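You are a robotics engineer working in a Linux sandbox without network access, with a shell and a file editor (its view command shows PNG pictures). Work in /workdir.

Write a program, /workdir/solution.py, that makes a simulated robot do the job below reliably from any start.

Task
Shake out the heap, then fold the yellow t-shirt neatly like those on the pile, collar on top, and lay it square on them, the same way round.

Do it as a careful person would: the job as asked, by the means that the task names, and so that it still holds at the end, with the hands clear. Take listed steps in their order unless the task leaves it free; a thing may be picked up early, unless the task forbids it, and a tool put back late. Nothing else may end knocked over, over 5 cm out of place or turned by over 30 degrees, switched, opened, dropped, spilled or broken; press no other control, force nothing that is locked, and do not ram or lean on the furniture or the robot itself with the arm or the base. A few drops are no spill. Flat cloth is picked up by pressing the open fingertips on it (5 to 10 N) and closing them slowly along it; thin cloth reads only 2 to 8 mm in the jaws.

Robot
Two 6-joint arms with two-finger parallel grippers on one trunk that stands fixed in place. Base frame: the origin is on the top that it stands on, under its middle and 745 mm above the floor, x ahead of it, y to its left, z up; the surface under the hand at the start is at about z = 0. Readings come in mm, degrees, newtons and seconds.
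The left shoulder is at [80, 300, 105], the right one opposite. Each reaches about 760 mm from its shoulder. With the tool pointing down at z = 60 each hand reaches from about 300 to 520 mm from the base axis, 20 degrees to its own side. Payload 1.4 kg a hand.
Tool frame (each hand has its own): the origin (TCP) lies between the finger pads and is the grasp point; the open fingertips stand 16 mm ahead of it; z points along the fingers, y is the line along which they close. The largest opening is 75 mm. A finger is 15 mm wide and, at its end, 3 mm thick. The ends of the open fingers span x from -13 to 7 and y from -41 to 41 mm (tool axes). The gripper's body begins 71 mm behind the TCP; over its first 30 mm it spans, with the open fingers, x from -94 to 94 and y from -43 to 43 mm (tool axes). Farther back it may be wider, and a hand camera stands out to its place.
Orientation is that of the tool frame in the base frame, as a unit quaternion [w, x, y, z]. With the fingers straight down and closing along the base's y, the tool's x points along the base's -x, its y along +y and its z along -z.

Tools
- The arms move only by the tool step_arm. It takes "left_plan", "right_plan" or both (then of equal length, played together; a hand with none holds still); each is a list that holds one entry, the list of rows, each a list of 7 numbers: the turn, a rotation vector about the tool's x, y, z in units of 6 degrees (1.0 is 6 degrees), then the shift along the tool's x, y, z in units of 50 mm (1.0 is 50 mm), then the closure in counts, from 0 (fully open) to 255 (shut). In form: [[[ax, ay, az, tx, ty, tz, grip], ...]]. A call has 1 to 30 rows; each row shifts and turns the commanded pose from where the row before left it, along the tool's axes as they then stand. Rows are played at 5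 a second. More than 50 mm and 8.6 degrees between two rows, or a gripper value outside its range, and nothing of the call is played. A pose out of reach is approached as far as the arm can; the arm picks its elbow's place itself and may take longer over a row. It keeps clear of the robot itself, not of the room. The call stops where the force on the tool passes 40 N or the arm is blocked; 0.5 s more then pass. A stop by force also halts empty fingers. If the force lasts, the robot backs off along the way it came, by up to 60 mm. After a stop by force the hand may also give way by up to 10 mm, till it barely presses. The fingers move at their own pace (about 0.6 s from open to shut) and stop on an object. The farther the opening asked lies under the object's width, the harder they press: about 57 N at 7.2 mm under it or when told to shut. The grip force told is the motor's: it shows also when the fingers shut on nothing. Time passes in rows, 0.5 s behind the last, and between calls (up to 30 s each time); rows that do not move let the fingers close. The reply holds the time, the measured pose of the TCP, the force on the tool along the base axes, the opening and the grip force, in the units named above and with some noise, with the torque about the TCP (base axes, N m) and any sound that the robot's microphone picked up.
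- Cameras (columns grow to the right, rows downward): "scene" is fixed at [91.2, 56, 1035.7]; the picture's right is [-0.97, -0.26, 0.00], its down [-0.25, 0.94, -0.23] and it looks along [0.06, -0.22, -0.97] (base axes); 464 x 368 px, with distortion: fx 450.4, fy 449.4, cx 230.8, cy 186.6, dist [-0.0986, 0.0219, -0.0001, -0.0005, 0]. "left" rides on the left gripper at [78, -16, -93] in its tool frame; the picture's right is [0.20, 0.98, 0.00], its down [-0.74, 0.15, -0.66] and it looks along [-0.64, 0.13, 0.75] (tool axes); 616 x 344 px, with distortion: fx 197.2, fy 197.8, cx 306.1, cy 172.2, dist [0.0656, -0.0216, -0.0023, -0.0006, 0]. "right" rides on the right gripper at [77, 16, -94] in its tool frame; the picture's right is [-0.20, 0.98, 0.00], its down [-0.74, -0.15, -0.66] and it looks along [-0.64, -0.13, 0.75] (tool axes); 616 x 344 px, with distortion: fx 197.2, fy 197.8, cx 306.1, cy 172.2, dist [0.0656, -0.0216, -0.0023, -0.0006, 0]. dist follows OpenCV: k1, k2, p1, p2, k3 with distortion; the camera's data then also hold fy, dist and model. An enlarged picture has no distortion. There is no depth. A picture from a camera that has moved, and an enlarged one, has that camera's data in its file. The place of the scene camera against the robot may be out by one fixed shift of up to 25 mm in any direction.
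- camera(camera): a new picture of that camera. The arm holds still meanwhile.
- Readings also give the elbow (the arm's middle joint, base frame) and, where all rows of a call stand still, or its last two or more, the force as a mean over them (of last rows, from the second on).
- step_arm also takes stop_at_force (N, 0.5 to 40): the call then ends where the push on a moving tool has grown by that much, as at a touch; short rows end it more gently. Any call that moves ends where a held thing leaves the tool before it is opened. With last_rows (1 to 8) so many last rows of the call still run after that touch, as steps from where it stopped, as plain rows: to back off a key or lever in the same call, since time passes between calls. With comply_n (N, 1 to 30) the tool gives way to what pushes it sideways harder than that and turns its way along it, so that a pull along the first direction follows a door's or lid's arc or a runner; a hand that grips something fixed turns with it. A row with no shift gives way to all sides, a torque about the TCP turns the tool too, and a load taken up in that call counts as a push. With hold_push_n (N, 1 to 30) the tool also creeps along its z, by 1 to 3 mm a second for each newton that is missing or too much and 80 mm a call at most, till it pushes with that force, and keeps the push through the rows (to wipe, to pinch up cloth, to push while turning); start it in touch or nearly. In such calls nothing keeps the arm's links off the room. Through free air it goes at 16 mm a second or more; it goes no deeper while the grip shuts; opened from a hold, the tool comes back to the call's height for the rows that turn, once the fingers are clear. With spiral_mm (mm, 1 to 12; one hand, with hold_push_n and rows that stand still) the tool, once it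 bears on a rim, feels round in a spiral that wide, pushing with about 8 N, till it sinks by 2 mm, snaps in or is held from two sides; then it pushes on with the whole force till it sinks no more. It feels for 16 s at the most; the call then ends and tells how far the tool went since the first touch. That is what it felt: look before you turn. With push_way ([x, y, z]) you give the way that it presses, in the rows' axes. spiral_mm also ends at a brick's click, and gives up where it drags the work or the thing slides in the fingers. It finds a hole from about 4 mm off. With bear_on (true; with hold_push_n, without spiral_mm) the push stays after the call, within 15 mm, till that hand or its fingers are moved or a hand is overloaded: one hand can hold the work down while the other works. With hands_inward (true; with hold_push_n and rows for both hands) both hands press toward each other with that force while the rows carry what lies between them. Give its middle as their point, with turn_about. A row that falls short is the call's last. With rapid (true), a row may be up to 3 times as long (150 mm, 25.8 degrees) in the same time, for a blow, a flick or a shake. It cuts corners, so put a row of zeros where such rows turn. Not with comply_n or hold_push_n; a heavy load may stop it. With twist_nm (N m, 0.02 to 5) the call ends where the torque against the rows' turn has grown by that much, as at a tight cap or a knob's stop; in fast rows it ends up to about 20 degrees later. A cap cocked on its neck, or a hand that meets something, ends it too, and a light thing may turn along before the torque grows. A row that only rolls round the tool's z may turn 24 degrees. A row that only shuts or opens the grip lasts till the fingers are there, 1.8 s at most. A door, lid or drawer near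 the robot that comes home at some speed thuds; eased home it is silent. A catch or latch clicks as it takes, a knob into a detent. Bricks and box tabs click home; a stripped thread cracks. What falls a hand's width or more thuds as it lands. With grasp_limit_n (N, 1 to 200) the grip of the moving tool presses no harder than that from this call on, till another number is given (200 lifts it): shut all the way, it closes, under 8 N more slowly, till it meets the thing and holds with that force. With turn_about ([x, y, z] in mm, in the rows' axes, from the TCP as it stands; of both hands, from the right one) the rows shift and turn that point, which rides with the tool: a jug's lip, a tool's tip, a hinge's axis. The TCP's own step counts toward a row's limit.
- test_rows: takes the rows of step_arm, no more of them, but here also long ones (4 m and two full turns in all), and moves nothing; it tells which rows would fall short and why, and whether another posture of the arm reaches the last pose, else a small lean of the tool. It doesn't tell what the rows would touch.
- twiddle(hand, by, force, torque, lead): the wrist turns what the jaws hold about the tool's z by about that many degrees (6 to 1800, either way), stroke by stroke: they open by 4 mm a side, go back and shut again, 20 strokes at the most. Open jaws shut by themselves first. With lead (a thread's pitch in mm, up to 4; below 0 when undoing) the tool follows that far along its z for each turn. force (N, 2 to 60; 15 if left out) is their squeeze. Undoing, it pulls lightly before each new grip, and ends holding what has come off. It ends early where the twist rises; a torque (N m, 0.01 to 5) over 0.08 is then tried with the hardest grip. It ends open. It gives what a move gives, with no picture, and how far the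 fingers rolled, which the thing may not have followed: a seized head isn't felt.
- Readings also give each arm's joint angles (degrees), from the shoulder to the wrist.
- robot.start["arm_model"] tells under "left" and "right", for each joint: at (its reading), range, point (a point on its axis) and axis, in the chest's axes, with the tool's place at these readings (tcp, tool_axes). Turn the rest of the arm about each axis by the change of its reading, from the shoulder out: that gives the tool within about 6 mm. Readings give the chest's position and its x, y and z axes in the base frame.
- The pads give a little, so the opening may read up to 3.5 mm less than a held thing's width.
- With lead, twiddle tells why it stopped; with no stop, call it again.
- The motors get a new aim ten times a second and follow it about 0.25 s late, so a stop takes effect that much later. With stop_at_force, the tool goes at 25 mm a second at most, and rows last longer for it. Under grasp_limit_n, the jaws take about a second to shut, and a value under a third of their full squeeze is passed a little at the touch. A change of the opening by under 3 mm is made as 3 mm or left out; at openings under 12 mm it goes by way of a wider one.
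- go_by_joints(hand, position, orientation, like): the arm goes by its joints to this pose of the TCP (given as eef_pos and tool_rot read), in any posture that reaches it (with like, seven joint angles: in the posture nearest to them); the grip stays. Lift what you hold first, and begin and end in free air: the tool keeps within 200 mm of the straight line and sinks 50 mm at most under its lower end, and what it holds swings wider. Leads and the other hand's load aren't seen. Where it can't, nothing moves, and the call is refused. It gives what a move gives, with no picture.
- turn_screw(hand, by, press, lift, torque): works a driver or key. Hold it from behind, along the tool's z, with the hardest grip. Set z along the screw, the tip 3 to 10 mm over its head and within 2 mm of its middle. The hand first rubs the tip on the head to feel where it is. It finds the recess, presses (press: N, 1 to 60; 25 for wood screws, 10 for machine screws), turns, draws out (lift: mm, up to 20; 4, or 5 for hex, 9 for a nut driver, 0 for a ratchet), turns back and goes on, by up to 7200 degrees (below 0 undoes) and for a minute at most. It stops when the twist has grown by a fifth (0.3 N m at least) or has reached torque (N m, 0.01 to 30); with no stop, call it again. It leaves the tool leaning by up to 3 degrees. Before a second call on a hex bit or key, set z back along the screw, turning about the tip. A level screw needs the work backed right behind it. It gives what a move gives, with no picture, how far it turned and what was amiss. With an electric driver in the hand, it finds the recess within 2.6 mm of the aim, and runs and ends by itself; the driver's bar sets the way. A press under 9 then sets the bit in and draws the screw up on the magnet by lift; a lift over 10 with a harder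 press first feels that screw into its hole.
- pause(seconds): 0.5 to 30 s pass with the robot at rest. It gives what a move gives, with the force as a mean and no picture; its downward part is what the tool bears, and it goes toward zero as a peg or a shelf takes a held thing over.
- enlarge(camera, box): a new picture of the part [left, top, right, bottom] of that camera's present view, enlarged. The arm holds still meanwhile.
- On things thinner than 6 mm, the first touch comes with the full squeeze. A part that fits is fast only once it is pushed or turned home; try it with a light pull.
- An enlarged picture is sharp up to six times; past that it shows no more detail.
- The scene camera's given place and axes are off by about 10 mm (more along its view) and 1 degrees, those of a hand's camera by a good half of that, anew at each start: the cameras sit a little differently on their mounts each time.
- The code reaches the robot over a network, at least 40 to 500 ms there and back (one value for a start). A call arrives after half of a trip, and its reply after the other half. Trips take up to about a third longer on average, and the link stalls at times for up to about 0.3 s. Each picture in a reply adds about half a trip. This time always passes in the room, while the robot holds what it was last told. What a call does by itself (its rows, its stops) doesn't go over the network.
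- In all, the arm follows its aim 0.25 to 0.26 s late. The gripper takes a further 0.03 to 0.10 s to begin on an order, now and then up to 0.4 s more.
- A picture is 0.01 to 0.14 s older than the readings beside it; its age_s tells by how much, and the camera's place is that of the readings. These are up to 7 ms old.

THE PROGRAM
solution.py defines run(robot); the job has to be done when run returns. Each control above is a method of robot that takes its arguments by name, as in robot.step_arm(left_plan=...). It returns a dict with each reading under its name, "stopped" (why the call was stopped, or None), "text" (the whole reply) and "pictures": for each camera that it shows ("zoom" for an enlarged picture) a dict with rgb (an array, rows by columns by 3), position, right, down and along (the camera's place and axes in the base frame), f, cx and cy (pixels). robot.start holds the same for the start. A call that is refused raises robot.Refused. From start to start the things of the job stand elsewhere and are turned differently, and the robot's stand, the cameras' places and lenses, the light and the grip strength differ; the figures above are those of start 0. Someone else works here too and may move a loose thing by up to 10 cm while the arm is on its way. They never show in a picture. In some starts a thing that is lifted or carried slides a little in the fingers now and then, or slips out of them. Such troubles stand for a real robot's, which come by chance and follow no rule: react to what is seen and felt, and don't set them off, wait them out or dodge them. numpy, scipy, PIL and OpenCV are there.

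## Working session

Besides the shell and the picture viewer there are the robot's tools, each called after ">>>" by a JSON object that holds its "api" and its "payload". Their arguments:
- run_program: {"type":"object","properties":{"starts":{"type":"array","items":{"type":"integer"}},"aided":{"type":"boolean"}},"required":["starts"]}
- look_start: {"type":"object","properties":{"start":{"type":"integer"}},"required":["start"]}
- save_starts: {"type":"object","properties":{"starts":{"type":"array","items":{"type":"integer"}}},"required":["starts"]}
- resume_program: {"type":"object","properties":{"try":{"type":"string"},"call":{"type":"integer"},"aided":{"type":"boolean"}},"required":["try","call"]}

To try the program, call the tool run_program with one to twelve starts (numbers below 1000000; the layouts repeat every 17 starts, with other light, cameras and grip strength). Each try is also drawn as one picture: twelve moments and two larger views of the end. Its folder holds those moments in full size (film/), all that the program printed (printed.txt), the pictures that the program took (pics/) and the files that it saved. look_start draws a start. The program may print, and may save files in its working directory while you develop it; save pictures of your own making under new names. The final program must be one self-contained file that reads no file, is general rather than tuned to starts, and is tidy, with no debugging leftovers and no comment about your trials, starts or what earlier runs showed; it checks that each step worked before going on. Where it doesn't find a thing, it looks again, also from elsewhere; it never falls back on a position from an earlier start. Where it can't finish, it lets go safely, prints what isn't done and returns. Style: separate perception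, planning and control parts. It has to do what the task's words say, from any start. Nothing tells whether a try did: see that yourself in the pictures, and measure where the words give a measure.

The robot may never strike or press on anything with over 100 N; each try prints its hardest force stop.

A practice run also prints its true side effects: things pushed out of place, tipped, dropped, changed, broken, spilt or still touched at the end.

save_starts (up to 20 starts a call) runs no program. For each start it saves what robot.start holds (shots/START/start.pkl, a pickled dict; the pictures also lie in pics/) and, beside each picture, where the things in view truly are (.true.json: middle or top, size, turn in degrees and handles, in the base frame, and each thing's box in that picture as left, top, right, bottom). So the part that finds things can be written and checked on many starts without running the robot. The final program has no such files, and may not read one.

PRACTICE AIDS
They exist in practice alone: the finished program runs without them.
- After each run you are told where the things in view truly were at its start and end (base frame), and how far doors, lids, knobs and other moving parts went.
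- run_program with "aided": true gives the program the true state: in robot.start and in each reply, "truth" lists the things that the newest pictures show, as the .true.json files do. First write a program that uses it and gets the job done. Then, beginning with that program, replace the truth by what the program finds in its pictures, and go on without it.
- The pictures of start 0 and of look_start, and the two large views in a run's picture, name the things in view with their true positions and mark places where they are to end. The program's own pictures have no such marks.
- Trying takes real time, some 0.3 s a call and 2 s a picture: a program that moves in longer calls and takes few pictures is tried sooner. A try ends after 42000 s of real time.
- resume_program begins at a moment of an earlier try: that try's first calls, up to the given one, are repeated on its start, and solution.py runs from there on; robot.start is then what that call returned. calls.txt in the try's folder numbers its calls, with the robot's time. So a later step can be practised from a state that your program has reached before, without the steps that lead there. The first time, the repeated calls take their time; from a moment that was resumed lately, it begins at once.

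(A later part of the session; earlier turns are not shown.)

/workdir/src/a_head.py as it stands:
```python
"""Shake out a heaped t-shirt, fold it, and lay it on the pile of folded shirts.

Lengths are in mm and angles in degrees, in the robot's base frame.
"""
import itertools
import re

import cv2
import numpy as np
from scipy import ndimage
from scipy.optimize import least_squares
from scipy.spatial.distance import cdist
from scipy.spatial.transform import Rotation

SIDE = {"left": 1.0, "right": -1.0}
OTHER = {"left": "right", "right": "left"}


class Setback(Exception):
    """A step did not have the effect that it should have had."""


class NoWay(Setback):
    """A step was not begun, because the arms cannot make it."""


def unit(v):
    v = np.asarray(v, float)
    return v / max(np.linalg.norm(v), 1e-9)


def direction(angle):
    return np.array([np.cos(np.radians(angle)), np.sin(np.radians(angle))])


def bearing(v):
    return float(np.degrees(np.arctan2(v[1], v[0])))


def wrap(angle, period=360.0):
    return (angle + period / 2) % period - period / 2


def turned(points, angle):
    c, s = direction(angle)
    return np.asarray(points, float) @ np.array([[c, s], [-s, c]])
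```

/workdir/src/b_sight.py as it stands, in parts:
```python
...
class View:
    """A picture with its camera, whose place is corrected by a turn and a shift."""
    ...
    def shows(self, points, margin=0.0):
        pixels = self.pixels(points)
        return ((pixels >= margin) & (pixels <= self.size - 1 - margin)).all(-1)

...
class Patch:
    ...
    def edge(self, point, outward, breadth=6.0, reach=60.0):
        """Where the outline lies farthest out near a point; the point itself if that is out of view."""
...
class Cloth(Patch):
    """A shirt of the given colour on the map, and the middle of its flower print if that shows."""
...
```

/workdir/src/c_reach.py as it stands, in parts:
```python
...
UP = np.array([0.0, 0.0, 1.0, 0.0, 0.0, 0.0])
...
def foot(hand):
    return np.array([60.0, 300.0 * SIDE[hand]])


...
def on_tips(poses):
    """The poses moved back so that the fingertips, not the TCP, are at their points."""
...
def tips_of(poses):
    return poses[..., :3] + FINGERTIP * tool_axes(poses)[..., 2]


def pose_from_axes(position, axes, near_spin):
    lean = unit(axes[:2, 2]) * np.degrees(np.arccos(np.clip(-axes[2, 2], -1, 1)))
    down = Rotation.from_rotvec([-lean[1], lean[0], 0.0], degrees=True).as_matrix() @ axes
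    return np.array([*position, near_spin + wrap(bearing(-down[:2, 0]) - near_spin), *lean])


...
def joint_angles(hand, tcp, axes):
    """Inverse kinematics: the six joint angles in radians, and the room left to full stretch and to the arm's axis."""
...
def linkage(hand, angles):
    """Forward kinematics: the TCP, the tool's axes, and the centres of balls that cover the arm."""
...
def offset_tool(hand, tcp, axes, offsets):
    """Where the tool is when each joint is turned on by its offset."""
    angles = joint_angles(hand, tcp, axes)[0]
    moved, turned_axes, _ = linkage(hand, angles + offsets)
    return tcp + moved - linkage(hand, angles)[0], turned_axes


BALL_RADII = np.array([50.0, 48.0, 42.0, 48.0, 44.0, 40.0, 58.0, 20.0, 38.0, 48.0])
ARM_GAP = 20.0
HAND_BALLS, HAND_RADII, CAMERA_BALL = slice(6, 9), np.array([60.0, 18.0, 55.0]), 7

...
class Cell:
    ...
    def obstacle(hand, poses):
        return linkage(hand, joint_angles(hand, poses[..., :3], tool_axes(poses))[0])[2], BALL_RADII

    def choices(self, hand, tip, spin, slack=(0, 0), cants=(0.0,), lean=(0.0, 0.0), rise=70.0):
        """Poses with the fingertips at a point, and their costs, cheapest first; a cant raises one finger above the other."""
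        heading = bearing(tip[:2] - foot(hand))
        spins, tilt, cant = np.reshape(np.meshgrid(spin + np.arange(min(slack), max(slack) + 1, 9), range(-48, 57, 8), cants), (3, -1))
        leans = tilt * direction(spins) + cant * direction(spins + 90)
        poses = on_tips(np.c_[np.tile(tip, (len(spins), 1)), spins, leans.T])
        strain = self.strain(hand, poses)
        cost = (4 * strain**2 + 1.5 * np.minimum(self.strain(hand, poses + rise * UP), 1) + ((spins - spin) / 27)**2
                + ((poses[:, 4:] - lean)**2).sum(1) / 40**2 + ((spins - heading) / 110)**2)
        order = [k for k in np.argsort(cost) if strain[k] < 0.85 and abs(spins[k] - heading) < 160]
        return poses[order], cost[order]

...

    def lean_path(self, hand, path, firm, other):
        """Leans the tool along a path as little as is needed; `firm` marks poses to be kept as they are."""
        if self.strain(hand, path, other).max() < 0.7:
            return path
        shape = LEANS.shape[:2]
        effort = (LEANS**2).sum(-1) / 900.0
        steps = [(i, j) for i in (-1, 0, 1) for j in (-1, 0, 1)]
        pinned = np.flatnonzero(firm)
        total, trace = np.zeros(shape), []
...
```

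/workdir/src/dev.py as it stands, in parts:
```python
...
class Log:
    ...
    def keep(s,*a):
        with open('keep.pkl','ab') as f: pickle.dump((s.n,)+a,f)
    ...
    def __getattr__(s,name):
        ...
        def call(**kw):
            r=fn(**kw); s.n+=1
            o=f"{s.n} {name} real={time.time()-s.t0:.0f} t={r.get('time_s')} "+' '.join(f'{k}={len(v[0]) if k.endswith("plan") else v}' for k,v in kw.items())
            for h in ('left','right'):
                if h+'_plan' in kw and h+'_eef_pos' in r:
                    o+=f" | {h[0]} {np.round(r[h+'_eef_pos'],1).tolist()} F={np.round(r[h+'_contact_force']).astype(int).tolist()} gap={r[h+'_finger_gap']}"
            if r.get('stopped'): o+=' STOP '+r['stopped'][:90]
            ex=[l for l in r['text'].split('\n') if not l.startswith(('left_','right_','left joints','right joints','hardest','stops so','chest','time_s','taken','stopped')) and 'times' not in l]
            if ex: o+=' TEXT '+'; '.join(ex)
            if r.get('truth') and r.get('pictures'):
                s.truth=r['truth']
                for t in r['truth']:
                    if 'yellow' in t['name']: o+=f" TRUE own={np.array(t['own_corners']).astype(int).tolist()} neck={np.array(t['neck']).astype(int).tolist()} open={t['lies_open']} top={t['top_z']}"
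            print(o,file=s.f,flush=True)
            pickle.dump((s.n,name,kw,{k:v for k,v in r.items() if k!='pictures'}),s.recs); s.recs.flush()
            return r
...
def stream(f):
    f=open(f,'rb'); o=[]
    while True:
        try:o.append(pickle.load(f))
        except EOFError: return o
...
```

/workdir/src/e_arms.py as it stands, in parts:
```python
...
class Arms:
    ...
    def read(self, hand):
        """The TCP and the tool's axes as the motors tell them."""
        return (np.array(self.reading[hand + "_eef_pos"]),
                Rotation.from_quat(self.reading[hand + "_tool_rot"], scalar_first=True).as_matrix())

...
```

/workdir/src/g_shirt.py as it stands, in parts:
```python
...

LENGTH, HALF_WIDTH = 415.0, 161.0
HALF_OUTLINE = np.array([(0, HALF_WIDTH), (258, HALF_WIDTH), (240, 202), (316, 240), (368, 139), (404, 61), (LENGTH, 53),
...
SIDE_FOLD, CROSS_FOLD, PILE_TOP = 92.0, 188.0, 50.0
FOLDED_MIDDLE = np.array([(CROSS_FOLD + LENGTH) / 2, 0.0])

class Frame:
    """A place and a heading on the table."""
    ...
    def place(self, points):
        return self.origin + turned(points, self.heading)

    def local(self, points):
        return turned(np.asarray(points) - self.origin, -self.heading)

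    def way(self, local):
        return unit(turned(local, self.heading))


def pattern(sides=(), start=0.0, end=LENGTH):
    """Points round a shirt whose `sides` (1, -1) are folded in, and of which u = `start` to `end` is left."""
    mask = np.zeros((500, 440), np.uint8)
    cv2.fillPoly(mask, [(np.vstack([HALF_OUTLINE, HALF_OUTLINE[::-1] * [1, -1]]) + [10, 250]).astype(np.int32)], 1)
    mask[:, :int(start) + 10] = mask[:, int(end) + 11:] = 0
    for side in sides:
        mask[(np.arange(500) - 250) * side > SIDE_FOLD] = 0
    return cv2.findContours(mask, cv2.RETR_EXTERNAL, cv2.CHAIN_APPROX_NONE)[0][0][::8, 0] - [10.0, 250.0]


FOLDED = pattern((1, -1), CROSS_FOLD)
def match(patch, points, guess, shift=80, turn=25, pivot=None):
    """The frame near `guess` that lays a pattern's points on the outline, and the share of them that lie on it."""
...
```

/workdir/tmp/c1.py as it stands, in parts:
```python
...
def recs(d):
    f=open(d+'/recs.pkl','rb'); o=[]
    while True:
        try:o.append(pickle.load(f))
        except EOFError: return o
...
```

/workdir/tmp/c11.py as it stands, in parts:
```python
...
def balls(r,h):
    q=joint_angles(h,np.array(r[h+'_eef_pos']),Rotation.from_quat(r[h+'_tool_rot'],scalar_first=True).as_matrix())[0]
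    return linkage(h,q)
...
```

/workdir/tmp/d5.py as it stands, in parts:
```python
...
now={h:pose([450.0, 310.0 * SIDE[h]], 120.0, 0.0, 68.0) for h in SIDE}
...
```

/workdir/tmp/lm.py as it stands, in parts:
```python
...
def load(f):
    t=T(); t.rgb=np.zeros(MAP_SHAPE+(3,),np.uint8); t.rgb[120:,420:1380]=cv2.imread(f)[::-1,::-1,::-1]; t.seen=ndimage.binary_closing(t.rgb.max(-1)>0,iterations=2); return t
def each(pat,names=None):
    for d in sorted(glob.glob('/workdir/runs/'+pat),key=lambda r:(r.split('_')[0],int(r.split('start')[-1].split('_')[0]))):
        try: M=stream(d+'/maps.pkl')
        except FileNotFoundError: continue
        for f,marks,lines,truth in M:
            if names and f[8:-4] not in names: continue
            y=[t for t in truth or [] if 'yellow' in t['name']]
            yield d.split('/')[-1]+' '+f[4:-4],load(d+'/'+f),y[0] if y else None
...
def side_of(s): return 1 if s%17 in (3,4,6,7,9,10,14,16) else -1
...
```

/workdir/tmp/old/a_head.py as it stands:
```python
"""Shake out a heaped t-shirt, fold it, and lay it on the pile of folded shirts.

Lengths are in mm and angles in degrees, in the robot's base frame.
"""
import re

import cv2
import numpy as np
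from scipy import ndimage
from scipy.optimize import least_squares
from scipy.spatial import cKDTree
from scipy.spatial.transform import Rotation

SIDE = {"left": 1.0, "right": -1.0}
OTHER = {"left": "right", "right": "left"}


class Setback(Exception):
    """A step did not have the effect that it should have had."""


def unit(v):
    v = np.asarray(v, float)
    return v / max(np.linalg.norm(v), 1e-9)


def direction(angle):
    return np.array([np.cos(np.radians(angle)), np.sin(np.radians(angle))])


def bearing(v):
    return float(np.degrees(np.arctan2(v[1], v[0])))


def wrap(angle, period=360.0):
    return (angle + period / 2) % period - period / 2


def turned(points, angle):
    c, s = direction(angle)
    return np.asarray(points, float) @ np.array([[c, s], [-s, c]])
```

View /workdir/tmp/a.png

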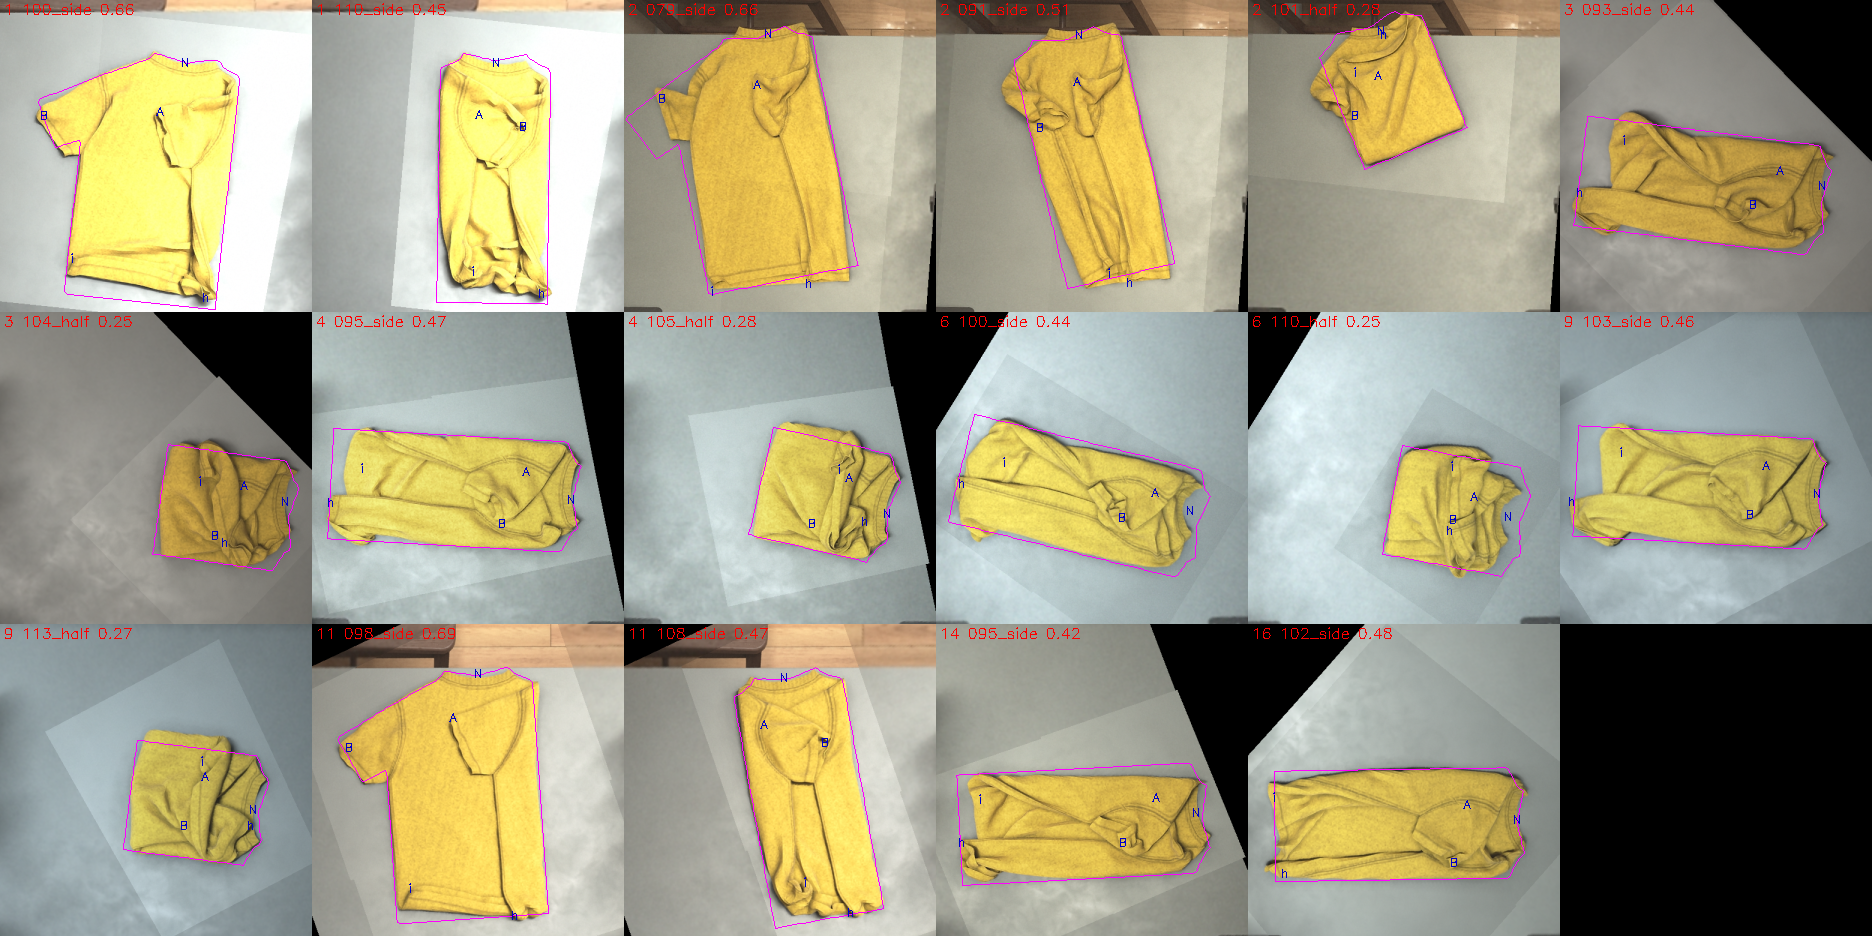

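```bash
cd /workdir && cat > tmp/e2.py <<'E'
import sys; sys.path.insert(0,'tmp')
from lm import *
im=np.full((1000,1100,3),255,np.uint8)
def px(p): p=np.asarray(p); return np.stack([550-2*p[...,1],900-2*p[...,0]],-1).astype(np.int32)
for u in range(-40,441,20): cv2.line(im,tuple(px([u,-270])),tuple(px([u,270])),(225,225,225)); cv2.putText(im,str(u),tuple(px([u,272])),0,.4,(0,0,0))
for v in range(-260,261,20): cv2.line(im,tuple(px([-40,v])),tuple(px([440,v])),(225,225,225)); cv2.putText(im,str(abs(v)),tuple(px([-47,v+6])),0,.35,(0,0,0))
rng=np.random.default_rng(1)
for n,t,y in each('017_*',['hem']):
    c=Cloth(t); P=pattern(); P=P[(P[:,0]>60)&(abs(P[:,1])<165)]
    F,fit=match(c,P,Frame([145,42*side_of(int(n.split('start')[1].split()[0]))],0))
    cv2.polylines(im,[px(F.local(c.outline))],True,tuple(int(v) for v in rng.integers(0,200,3)))
    print(n,round(fit,2),F.local(np.array(y['own_corners']+[y['neck']])[:,:2]).round().astype(int).tolist(),None if c.flower is None else F.local(c.flower))
cv2.polylines(im,[px(pattern())],True,(0,0,255),2)
cv2.imwrite('tmp/a.png',im)
E
python tmp/e2.py; python - <<'E'
import sys; sys.path.insert(0,'/workdir/src')
from dev import stream
for s in (2,3,4):
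    M=stream(f'/workdir/runs/017_start{s}/maps.pkl'); print([t for t in M[-1][3] if 'yellow' in t['name']])
print([t for t in M[-1][3] if 'pink' in t['name']])
E
```

```text
017_start0 080_hem 0.97 [[-7, -142], [49, 142], [328, 204], [318, -241], [406, 3]] None
017_start1 088_hem 0.97 [[18, -146], [52, 147], [306, 230], [320, -231], [406, 4]] None
017_start2 066_hem 0.95 [[-17, -158], [-23, 147], [325, 194], [316, -183], [399, 9]] None
017_start3 068_hem 0.95 [[24, 160], [18, -139], [307, -240], [321, 230], [397, -7]] [277.2  -4.9]
017_start4 071_hem 0.97 [[-4, 146], [13, -135], [287, -227], [310, 239], [394, 2]] [278.   -3.8]
017_start5 075_hem 0.92 [[10, -162], [3, 138], [340, 142], [316, -240], [404, -2]] None
017_start6 076_hem 0.97 [[-27, 149], [42, -142], [307, -254], [312, 231], [393, -13]] [276.9  -0.6]
017_start8 073_hem 0.96 [[1, -159], [17, 130], [306, 236], [309, -244], [400, -2]] None
017_start9 077_hem 0.97 [[22, 148], [50, -139], [321, -238], [315, 239], [404, 1]] [278.2  -0.6]
017_start11 085_hem 0.95 [[19, -159], [55, 139], [300, 222], [318, -243], [408, 0]] None
017_start14 071_hem 0.96 [[26, 168], [22, -143], [303, -242], [318, 232], [392, -8]] [276.5  -5.1]
017_start16 076_hem 0.98 [[-21, 150], [-6, -133], [332, -130], [315, 237], [393, -9]] [278.6  -2.1]
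[{'name': 'yellow t-shirt', 'centre': [409.0, -268.0, 64.0], 'corners': [[526.0, -209.0, 64.0], [339.0, -146.0, 52.0], [265.0, -322.0, 61.0], [487.0, -371.0, 64.0]], 'top_z': 91.0, 'own_corners': [[306.0, -294.0, 55.0], [370.0, -203.0, 66.0], [383.0, -206.0, 52.0], [341.0, -246.0, 60.0]], 'lies_open': 0.31, 'neck': [281.0, -270.0, 51.0]}]
[{'name': 'yellow t-shirt', 'centre': [375.0, 234.0, 64.0], 'corners': [[287.0, 305.0, 65.0], [268.0, 152.0, 56.0], [496.0, 159.0, 53.0], [458.0, 352.0, 31.0]], 'top_z': 88.0, 'own_corners': [[483.0, 311.0, 41.0], [432.0, 141.0, 51.0], [398.0, 286.0, 58.0], [477.0, 274.0, 53.0]], 'lies_open': 0.29, 'neck': [484.0, 201.0, 49.0]}]
[{'name': 'yellow t-shirt', 'centre': [375.0, 280.0, 64.0], 'corners': [[270.0, 338.0, 67.0], [303.0, 166.0, 56.0], [507.0, 240.0, 50.0], [443.0, 398.0, 31.0]], 'top_z': 91.0, 'own_corners': [[444.0, 377.0, 40.0], [460.0, 217.0, 51.0], [396.0, 285.0, 58.0], [457.0, 298.0, 51.0]], 'lies_open': 0.29, 'neck': [492.0, 307.0, 50.0]}]
[{'name': 'folded pink t-shirt', 'centre': [381.0, 265.0, 39.0], 'size': [189.0, 229.0, 21.0], 'yaw': -82.0, 'tilt': 0, 'foot_top_z': [29.0, 50.0]}]
```

View /workdir/tmp/a.png

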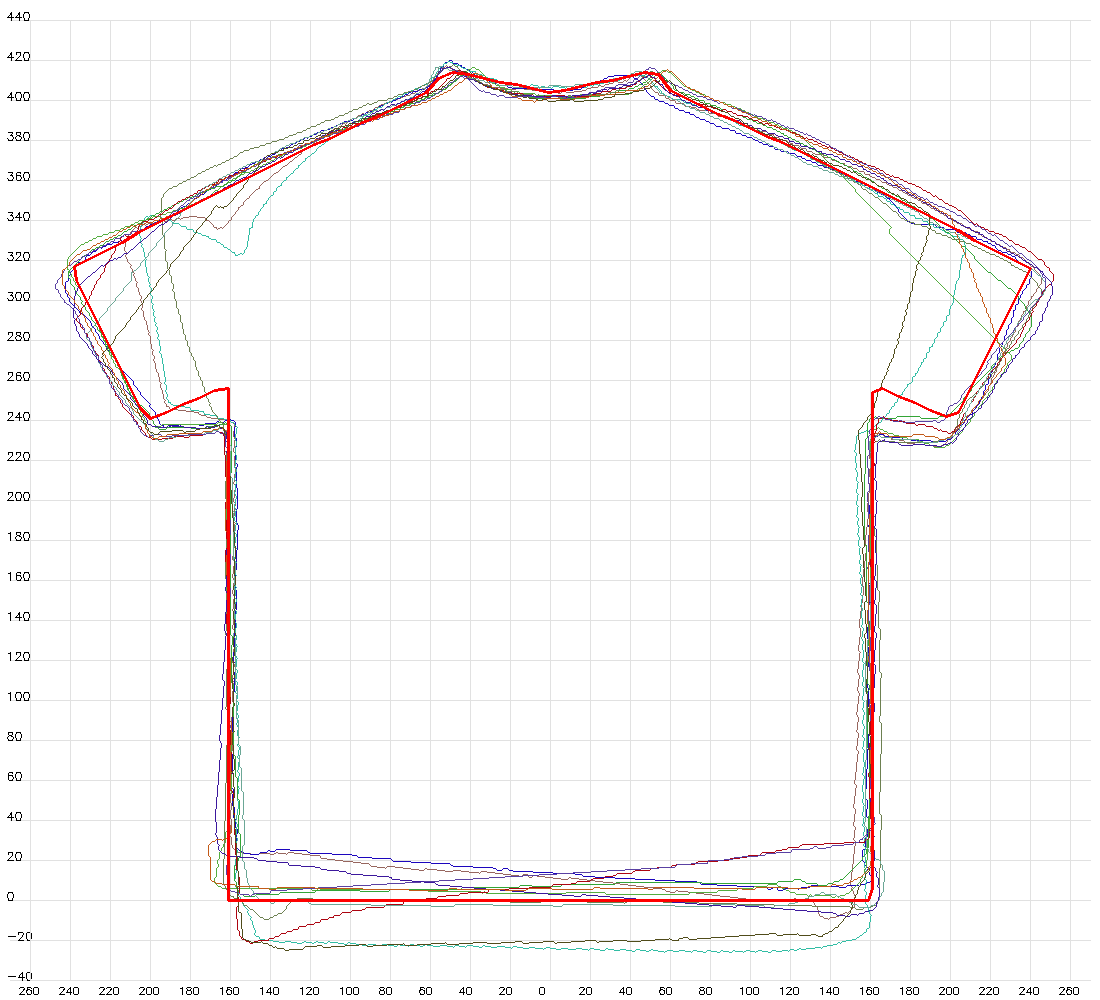

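```bash
cd /workdir && cat > tmp/e3.py <<'E'
import sys; sys.path.insert(0,'tmp')
from lm import *
for n,t,y in each('017_*',['cuff']):
    c=Cloth(t); P=pattern(end=295); P=P[(P[:,0]<200)]
    F,fit=match(c,P,Frame([500,45*side_of(int(n.split('start')[1].split()[0]))],180))
    print(n,round(fit,2),F.origin,round(F.heading),F.local(np.array(y['own_corners']+[y['neck']])[:,:2]).round().astype(int).tolist(),None if c.flower is None else F.local(c.flower),y['top_z'])
for n,t,y in each('013_*',['hem']):
    c=Cloth(t); P=pattern(); P=P[(P[:,0]>60)&(abs(P[:,1])<165)]
    F,fit=match(c,P,Frame([145,0],0))
    print(n,round(fit,2),F.local(np.array(y['own_corners'][:2]+[y['neck']])[:,:2]).round().astype(int).tolist(),F.local(c.edge(F.origin,F.way([-1,0]))),y['top_z'])
E
python tmp/e3.py; python - <<'E'
import cv2,numpy as np
ims=[cv2.imread(f'/workdir/runs/017_start{s}/film.png') for s in (2,3,4)]
print(ims[0].shape)
h=ims[0].shape[0]
cv2.imwrite('/workdir/tmp/a.png',np.vstack([i[int(h*.6):] for i in ims]))
E
```

```text
017_start0 067_cuff 1.0 [474.8 -57.9] -180 [[5, 165], [1, -159], [284, -245], [223, 204], [213, -55]] [275.8  -3. ] 22.0
017_start1 074_cuff 0.99 [471.6 -64.5] 180 [[6, 166], [1, -160], [281, -241], [217, 209], [172, -45]] [272.1  -3.6] 26.0
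017_start2 053_cuff 1.0 [445.8 -22.8] 166 [[14, 164], [16, -163], [330, -206], [230, 210], [162, -35]] None 37.0
017_start3 055_cuff 0.98 [480.3  48.2] -168 [[13, -166], [12, 157], [304, 219], [200, -216], [144, 40]] [267.    4.1] 31.0
017_start4 058_cuff 0.99 [495.9  59.8] -176 [[16, -167], [18, 141], [282, 228], [226, -219], [152, 22]] None 29.0
017_start5 062_cuff 1.0 [434.8 -28.4] 161 [[0, 169], [5, -158], [336, -201], [212, 209], [153, -44]] None 33.0
017_start6 062_cuff 0.98 [482.8  30.8] 178 [[12, -152], [17, 167], [297, 219], [205, -218], [137, 38]] [259.1   8.1] 33.0
017_start8 060_cuff 0.99 [446.4 -23.5] 171 [[13, 169], [16, -135], [316, -235], [221, 226], [205, -24]] [279.8   1.6] 22.0
017_start9 063_cuff 0.97 [476.3  55.5] -178 [[4, -163], [6, 149], [254, 224], [215, -218], [125, 22]] [257.8   4.2] 30.0
017_start11 071_cuff 1.0 [443.  -20.4] 175 [[0, 161], [0, -160], [255, -220], [227, 210], [192, -25]] [274.   -2.9] 26.0
017_start14 058_cuff 0.97 [480.1  55.7] -177 [[11, -162], [16, 160], [277, 248], [191, -222], [146, 32]] [267.3   1.1] 27.0
017_start16 063_cuff 0.99 [461.6  88.7] -178 [[12, -164], [13, 159], [271, 251], [213, -220], [157, 37]] [266.3   1.2] 35.0
013_start1 080_hem 0.9 [[-13, -148], [67, 139], [408, 0]] [11.3 -0.4] 31.0
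013_start2 056_hem 0.47 [[300, 164], [36, 138], [425, 29]] [0. 0.] 35.0
013_start5 069_hem 0.47 [[296, 57], [30, 133], [411, 42]] [0. 0.] 43.0
013_start9 069_hem 0.91 [[23, 147], [53, -127], [406, -4]] [18.1  0.4] 40.0
013_start12 080_hem 0.79 [[-8, -152], [18, 133], [412, -1]] [-26.5  -0.4] 18.0
013_start15 064_hem 0.76 [[63, -130], [47, 94], [411, 9]] [16.7  0.3] 40.0
013_start21 073_hem 0.88 [[22, 156], [52, -124], [399, -9]] [23.9 -0.1] 29.0
013_start22 068_hem 0.83 [[61, -137], [59, 117], [405, 10]] [10.6 -0.1] 37.0
013_start23 062_hem 0.65 [[11, 148], [47, -144], [399, -20]] [14.1 -0. ] 36.0
013_start27 059_hem 0.86 [[24, 159], [40, -146], [406, -7]] [11.5  0.1] 24.0
013_start31 075_hem 0.7 [[56, 119], [40, -66], [396, -21]] [4.6 0.1] 34.0
013_start33 066_hem 0.91 [[16, 140], [43, -136], [399, -11]] [15.5  0.1] 32.0
(1000, 1280, 3)
```

View /workdir/tmp/a.png

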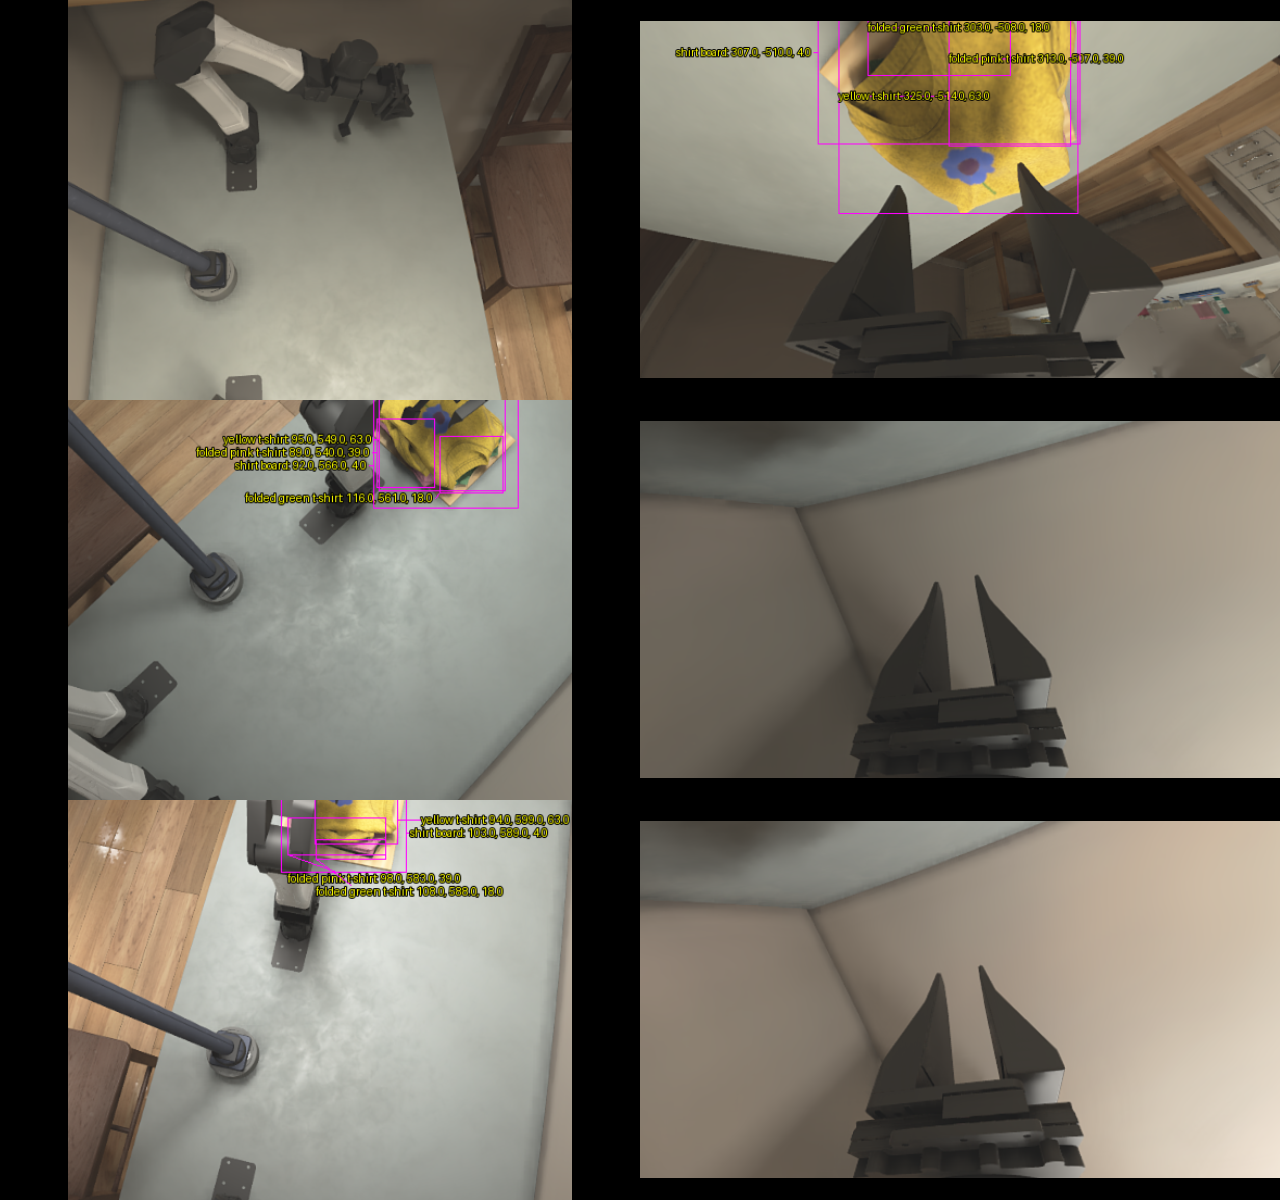

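```bash
cd /workdir && cat > tmp/e4.py <<'E'
import sys,re; sys.path.insert(0,'tmp'); sys.path.insert(0,'src')
from lm import *
from c_reach import *
for s in (2,16,6,4,8,5,0,1,3,9,11,14):
    d=f'runs/017_start{s}'; R=stream(d+'/recs.pkl'); M=stream(d+'/maps.pkl'); n=int([m[0] for m in M if 'hem' in m[0]][0][4:7])
    off=[k for k in stream(d+'/keep.pkl') if k[1]=='state'][0][2]
    S=[x for x in R if x[0]<n and x[1]=='step_arm'][-6:-1]; o=f'{s:2d} '
    for h in SIDE:
        P=[pose_from_axes(*offset_tool(h,np.array(x[3][h+'_eef_pos']),Rotation.from_quat(x[3][h+'_tool_rot'],scalar_first=True).as_matrix(),off[h]),0) for x in S]
        o+=f" {h[0]} pick{P[0][3:].round().astype(int)} end{tips_of(P[2]).round().astype(int)}{P[2][3:].round().astype(int)} wipe{(tips_of(P[4])-tips_of(P[3]))[:2].round().astype(int)}"
    print(o)
E
python tmp/e4.py
```

```text
 2  l pick[-56   3  -8] end[168  99  12][-41   9 -22] wipe[-13  11] r pick[33 -1  2] end[ 166 -192    9][ 48  -6 -17] wipe[-13 -14]
16  l pick[-47   5  -6] end[163 190   8][-44   0  11] wipe[-21  22] r pick[35  5  6] end[170 -94  10][37  9 21] wipe[-24 -21]
 6  l pick[-46   6  -6] end[174 181   7][-44  -5  11] wipe[-22  19] r pick[42  4  6] end[163 -93  13][44  8 21] wipe[-25 -16]
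 4  l pick[-38   6  -6] end[171 181   7][-42   0  11] wipe[-24  15] r pick[50 10 14] end[166 -85  12][46  9 21] wipe[-24 -16]
 8  l pick[-53   4  -7] end[165 113   9][-44   9 -21] wipe[-21  20] r pick[35 -1  1] end[ 179 -161    7][45  6 -5] wipe[-34 -20]
 5  l pick[-61   4  -7] end[180  94   9][-42  11 -23] wipe[-19  22] r pick[31  0  1] end[ 162 -200    8][ 50  -5 -18] wipe[-12  -8]
 0  l pick[-43   5  -7] end[163  89  13][-43   8 -21] wipe[-16   6] r pick[44  6  7] end[ 171 -187    8][ 44  -6 -11] wipe[-12  -8]
 1  l pick[-43   4  -7] end[160  87  14][-42   8 -21] wipe[-13   8] r pick[44 -1  1] end[ 172 -191   11][ 46   0 -18] wipe[-18  -5]
 3  l pick[-34  -1  -1] end[167 196   8][-46   0  16] wipe[-15   9] r pick[57  9 15] end[176 -96   7][45 10 22] wipe[-15 -22]
 9  l pick[-39   6  -6] end[175 154   8][-41  11   4] wipe[-32  21] r pick[48  4  8] end[ 165 -105   10][47  9 16] wipe[-23 -19]
11  l pick[-50   4  -8] end[171  93  11][-45   9 -22] wipe[-17   9] r pick[39 -1  1] end[ 170 -186    9][ 44  -6 -10] wipe[-14 -14]
14  l pick[-42   5  -5] end[167 191   9][-45  -5  12] wipe[-14  12] r pick[49 10 13] end[172 -98   8][46  9 21] wipe[-15 -13]
```

```bash
cd /workdir && cat > tmp/e5.py <<'E'
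import sys; sys.path.insert(0,'tmp'); sys.path.insert(0,'src')
from lm import *
from c_reach import *
def terms(hand,balls):
    grip = balls[..., HAND_BALLS, :]
    x, y, z = grip[..., 0], grip[..., 1], grip[..., 2]
    base = np.array([*foot(hand), 105.0])
    upper = balls[..., :1, :] - base
    share = np.clip(((grip - base) * upper).sum(-1) / (upper**2).sum(-1), 0, 1)
    beyond_plate = np.maximum(abs(np.stack([x, abs(y), z], -1) - [60.0, 300.0, 0.0]) - [36.0, 100.0, 20.0], 0)
    T=np.array([np.linalg.norm(grip - base - share[..., None] * upper, axis=-1) - 72.0,
            np.hypot(np.hypot(x - 60.0, abs(y) - 300.0), np.maximum(z - 105.0, 0)) - 76.0,
            np.linalg.norm(beyond_plate, axis=-1) - 38.0,
            np.hypot(np.maximum(np.hypot(x, y) - 55.0, 0), np.maximum(z - 30.0, 0)) - 35.0]) - HAND_RADII
    return T
for s,n in ((1,112),(11,110),(14,102),(16,108)):
    R=stream(f'runs/017_start{s}/recs.pkl'); r=[x for x in R if x[0]==n][0][3]
    h='right'; p=np.array(r[h+'_eef_pos']);A=Rotation.from_quat(r[h+'_tool_rot'],scalar_first=True).as_matrix(); a=joint_angles(h,p,A)[0]; B=linkage(h,a)[2]
    print(s,np.degrees(a).round(),terms(h,B).round().astype(int).tolist(),B[3:8].round().astype(int).tolist())
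# smallest own clearances and arm gaps that passed
o=[];g=[]
for d in glob.glob('runs/01[3-7]_*'):
    for x in stream(d+'/recs.pkl'):
        r=x[3]
        if x[1]!='step_arm' or r['stopped'] or 'out of reach' in r['text']: continue
        B={}
        for h in SIDE:
            B[h]=linkage(h,joint_angles(h,np.array(r[h+'_eef_pos']),Rotation.from_quat(r[h+'_tool_rot'],scalar_first=True).as_matrix())[0])[2]; o.append(terms(h,B[h]))
        g.append(np.linalg.norm(B['left'][:,None]-B['right'],axis=-1)-BALL_RADII[:,None]-BALL_RADII)
print(np.min(o,0).round()); g=np.min(g,0); print(np.minimum(g,g.T).round().astype(int))
import pickle
for s in range(34):
    try: st=pickle.load(open(f'shots/{s}/start.pkl','rb'))
    except Exception: continue
    v=View(st['pictures']['scene']); k=side_of(s); P=Frame([395,255*k],0 if k>0 else 186,FOLDED_MIDDLE).place(FOLDED); Q=Frame([175,0],0).place(pattern())+[22,0]
    print(s,k,round(v.shows(np.c_[P,np.full(len(P),46)]).mean(),2),round(v.shows(np.c_[Q,np.full(len(Q),4)]).mean(),2),end='; ')
E
python tmp/e5.py
```

```text
1 [ 65. -28. 150.  34.  10. -30.] [[61, 15, 72], [57, 6, 65], [42, 5, 10], [65, 161, 43]] [[118, -178, 258], [156, -98, 217], [131, -151, 190], [132, -122, 130], [131, -230, 70]]
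11 [ 61. -24. 143.  46.   6. -27.] [[65, 0, 61], [61, -4, 56], [55, 34, 13], [87, 179, 67]] [[136, -164, 280], [176, -92, 226], [146, -147, 209], [148, -128, 145], [130, -243, 103]]
14 [ 27. -23. 147.  34.  18.  -8.] [[76, 9, 81], [72, 2, 75], [81, 16, 50], [171, 172, 146]] [[195, -230, 262], [274, -190, 219], [221, -217, 194], [233, -188, 135], [134, -239, 81]]
16 [ 18. -20. 147.  35.  32. -11.] [[75, 8, 80], [71, 1, 74], [85, 18, 51], [185, 174, 150]] [[215, -250, 254], [295, -223, 203], [236, -243, 183], [242, -203, 130], [134, -241, 83]]
[[  1.  -1.  -1.]
 [ -3.  -1.  -5.]
 [  1. -13. -10.]
 [ 23.  -5.   1.]]
[[245 173 103  23  14  59  64  30 118 255]
 [173 160 102  28  20  73  93  78 159 201]
 [103 102  90  28  17  60  75 115 142 126]
 [ 23  28  28  52   8  64  51  46  94  33]
 [ 14  20  17   8  25  26  22  43  54   1]
 [ 59  73  60  64  26  48  24  24  57  30]
 [ 64  93  75  51  22  24  15  23  17  28]
 [ 30  78 115  46  43  24  23  49  26  15]
 [118 159 142  94  54  57  17  26  50  61]
 [255 201 126  33   1  30  28  15  61 373]]
0 -1 1.0 1.0; 1 -1 1.0 1.0; 2 -1 0.52 1.0; 3 1 1.0 0.76; 4 1 1.0 0.9; 5 -1 1.0 1.0; 6 1 0.54 0.93; 7 1 1.0 0.82; 8 -1 1.0 0.77; 9 1 1.0 1.0; 10 1 1.0 0.71; 11 -1 1.0 1.0; 12 -1 1.0 1.0; 13 -1 1.0 0.76; 14 1 1.0 0.86; 15 -1 1.0 1.0; 16 1 0.54 0.86; 17 -1 1.0 0.97; 18 -1 1.0 0.88; 19 -1 1.0 1.0; 20 1 1.0 0.87; 21 1 1.0 1.0; 22 -1 1.0 1.0; 23 1 1.0 1.0; 24 1 1.0 0.79; 25 -1 1.0 1.0; 26 1 1.0 0.8; 27 1 1.0 0.76; 28 -1 1.0 0.92; 29 -1 1.0 1.0; 30 -1 1.0 0.99; 31 1 1.0 1.0; 32 -1 1.0 1.0; 33 1 1.0 1.0; 
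```

```bash
cd /workdir && cp -r src tmp/src017 && python - <<'E'
import re
def sub(f,a,b):
    s=open(f).read(); assert s.count(a)==1,(f,a,s.count(a)); open(f,'w').write(s.replace(a,b))
f='src/c_reach.py'
sub(f,"np.array([50.0, 48.0, 42.0, 48.0, 44.0, 40.0, 58.0, 20.0, 38.0, 48.0])\nARM_GAP = 20.0","np.array([57.0, 50.0, 42.0, 48.0, 44.0, 40.0, 58.0, 30.0, 38.0, 48.0])\nARM_GAP = 22.0")
sub(f,"np.array([60.0, 18.0, 55.0])","np.array([60.0, 30.0, 55.0])")
s=open(f).read()
a=s.index("    def choices(self"); b=s.index("    def lean_path")
s=s[:a]+'''    def choices(self, hand, tip, spin, slack=(0, 0), cants=(0.0,), lean=(0.0, 0.0), sweep=0.0):
        """Poses with the fingertips at a point that can also be moved by `sweep` along the line of closing.

        Gives pairs of poses, before and after that, and their costs, cheapest first. A cant raises one of the fingers.
        """
        heading = bearing(tip[:2] - foot(hand))
        spins, tilt, cant = np.reshape(np.meshgrid(spin + np.arange(min(slack), max(slack) + 1, 9), range(-48, 57, 8), cants), (3, -1))
        leans = tilt * direction(spins) + cant * direction(spins + 90)
        poses = on_tips(np.c_[np.tile(tip, (len(spins), 1)), spins, leans.T])
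        pairs = np.stack([poses, poses + np.pad(sweep * direction(spins + 90).T, ((0, 0), (0, 4))) - 4 * UP], 1)
        strain = self.strain(hand, pairs).max(1)
        cost = (4 * strain**2 + 1.5 * np.minimum(self.strain(hand, pairs[:, 1] + 70 * UP), 1) + ((spins - spin) / 27)**2
                + ((poses[:, 4:] - lean)**2).sum(1) / 40**2 + ((spins - heading) / 110)**2)
        order = [k for k in np.argsort(cost) if strain[k] < 0.85 and abs(spins[k] - heading) < 160]
        return pairs[order], cost[order]

    def gaps(self, lefts, rights):
        """The gap between the arms for each pose of the left hand with each pose of the right one."""
        others = self.obstacle("right", rights)[0].reshape(-1, 3)
        return np.array([(cdist(balls, others).reshape(len(balls), len(rights), -1) - BALL_RADII[:, None, None] - BALL_RADII)
                         .min((0, 2)) for balls in self.obstacle("left", lefts)[0]])

    def matches(self, choices, now):
        """Ways to pick one pose for each hand with the arms clear of each other, as (cost, poses), cheapest first."""
        both = {hand: choices.get(hand, (np.tile(now[hand], (1, 2, 1)), np.zeros(1))) for hand in SIDE}
        (lefts, left_cost), (rights, right_cost) = both.values()
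        if not len(lefts) or not len(rights):
            return []
        gap = np.minimum(*(self.gaps(lefts[:, k], rights[:, k]) for k in (0, 1)))
        cost = np.where(gap > ARM_GAP + 3, left_cost[:, None] + right_cost + np.maximum(2.5 - gap / 20, 0), np.inf)
        best = zip(*np.unravel_index(np.argsort(cost, axis=None)[:40], cost.shape))
        return [(cost[i, j], {hand: both[hand][0][k, 0] for hand, k in zip(SIDE, (i, j)) if hand in choices})
                for i, j in best if np.isfinite(cost[i, j])]

'''+s[b:]
open(f,'w').write(s)
f='src/g_shirt.py'
s=open(f).read()
a=s.index("LENGTH, HALF_WIDTH ="); b=s.index("FOLDED_MIDDLE =")
s=s[:a]+'''LENGTH, HALF_WIDTH = 437.0, 159.0
HALF_OUTLINE = np.array([(0, HALF_WIDTH), (257, HALF_WIDTH), (255, 201), (333, 243), (392, 139), (426, 61), (LENGTH, 50),
                         (426, 28), (423, 0)])
FLOWER = np.array([299.0, 0.0])
SIDE_FOLD, CROSS_FOLD, PILE_TOP = 94.0, 210.0, 50.0
'''+s[b:]
s=s.replace("np.zeros((500, 440), np.uint8)","np.zeros((500, 460), np.uint8)")
open(f,'w').write(s)
E
cat > tmp/ed.py <<'E'
def sub(f,a,b):
    f='/workdir/src/'+f+'.py'; s=open(f).read(); assert s.count(a)==1,(f,a,s.count(a)); open(f,'w').write(s.replace(a,b))
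def part(f,a,b,new):
    f='/workdir/src/'+f+'.py'; s=open(f).read(); i=s.index(a); j=s.index(b,i) if b else len(s); open(f,'w').write(s[:i]+new+s[j:])
E
cat tmp/d5.py | head -40
```

```text
from lm import *
from i_plans import *
g=int(sys.argv[1]); C=Cell(); C.open_side=g
now={h:pose([450.0, 310.0 * SIDE[h]], 120.0, 0.0, 68.0) for h in SIDE}
F=Frame([145,-35],0) if g<0 else Frame([335,260],-90)
c=synth(pattern((1,-1),CROSS_FOLD),F)
for x,y,hd in eval(sys.argv[2]):
    t=time.time(); C.last_cost=-1; r=next(carries(C,now,stacking(c,F,Frame([x,y*g],hd,FOLDED_MIDDLE)),45),None)
    print(x,y,hd,round(time.time()-t,1),round(C.last_cost,1),r and (len(r[2]['left']),[p[-1].round() for p in r[2].values()]),flush=True)
if r: print(r[1])
```

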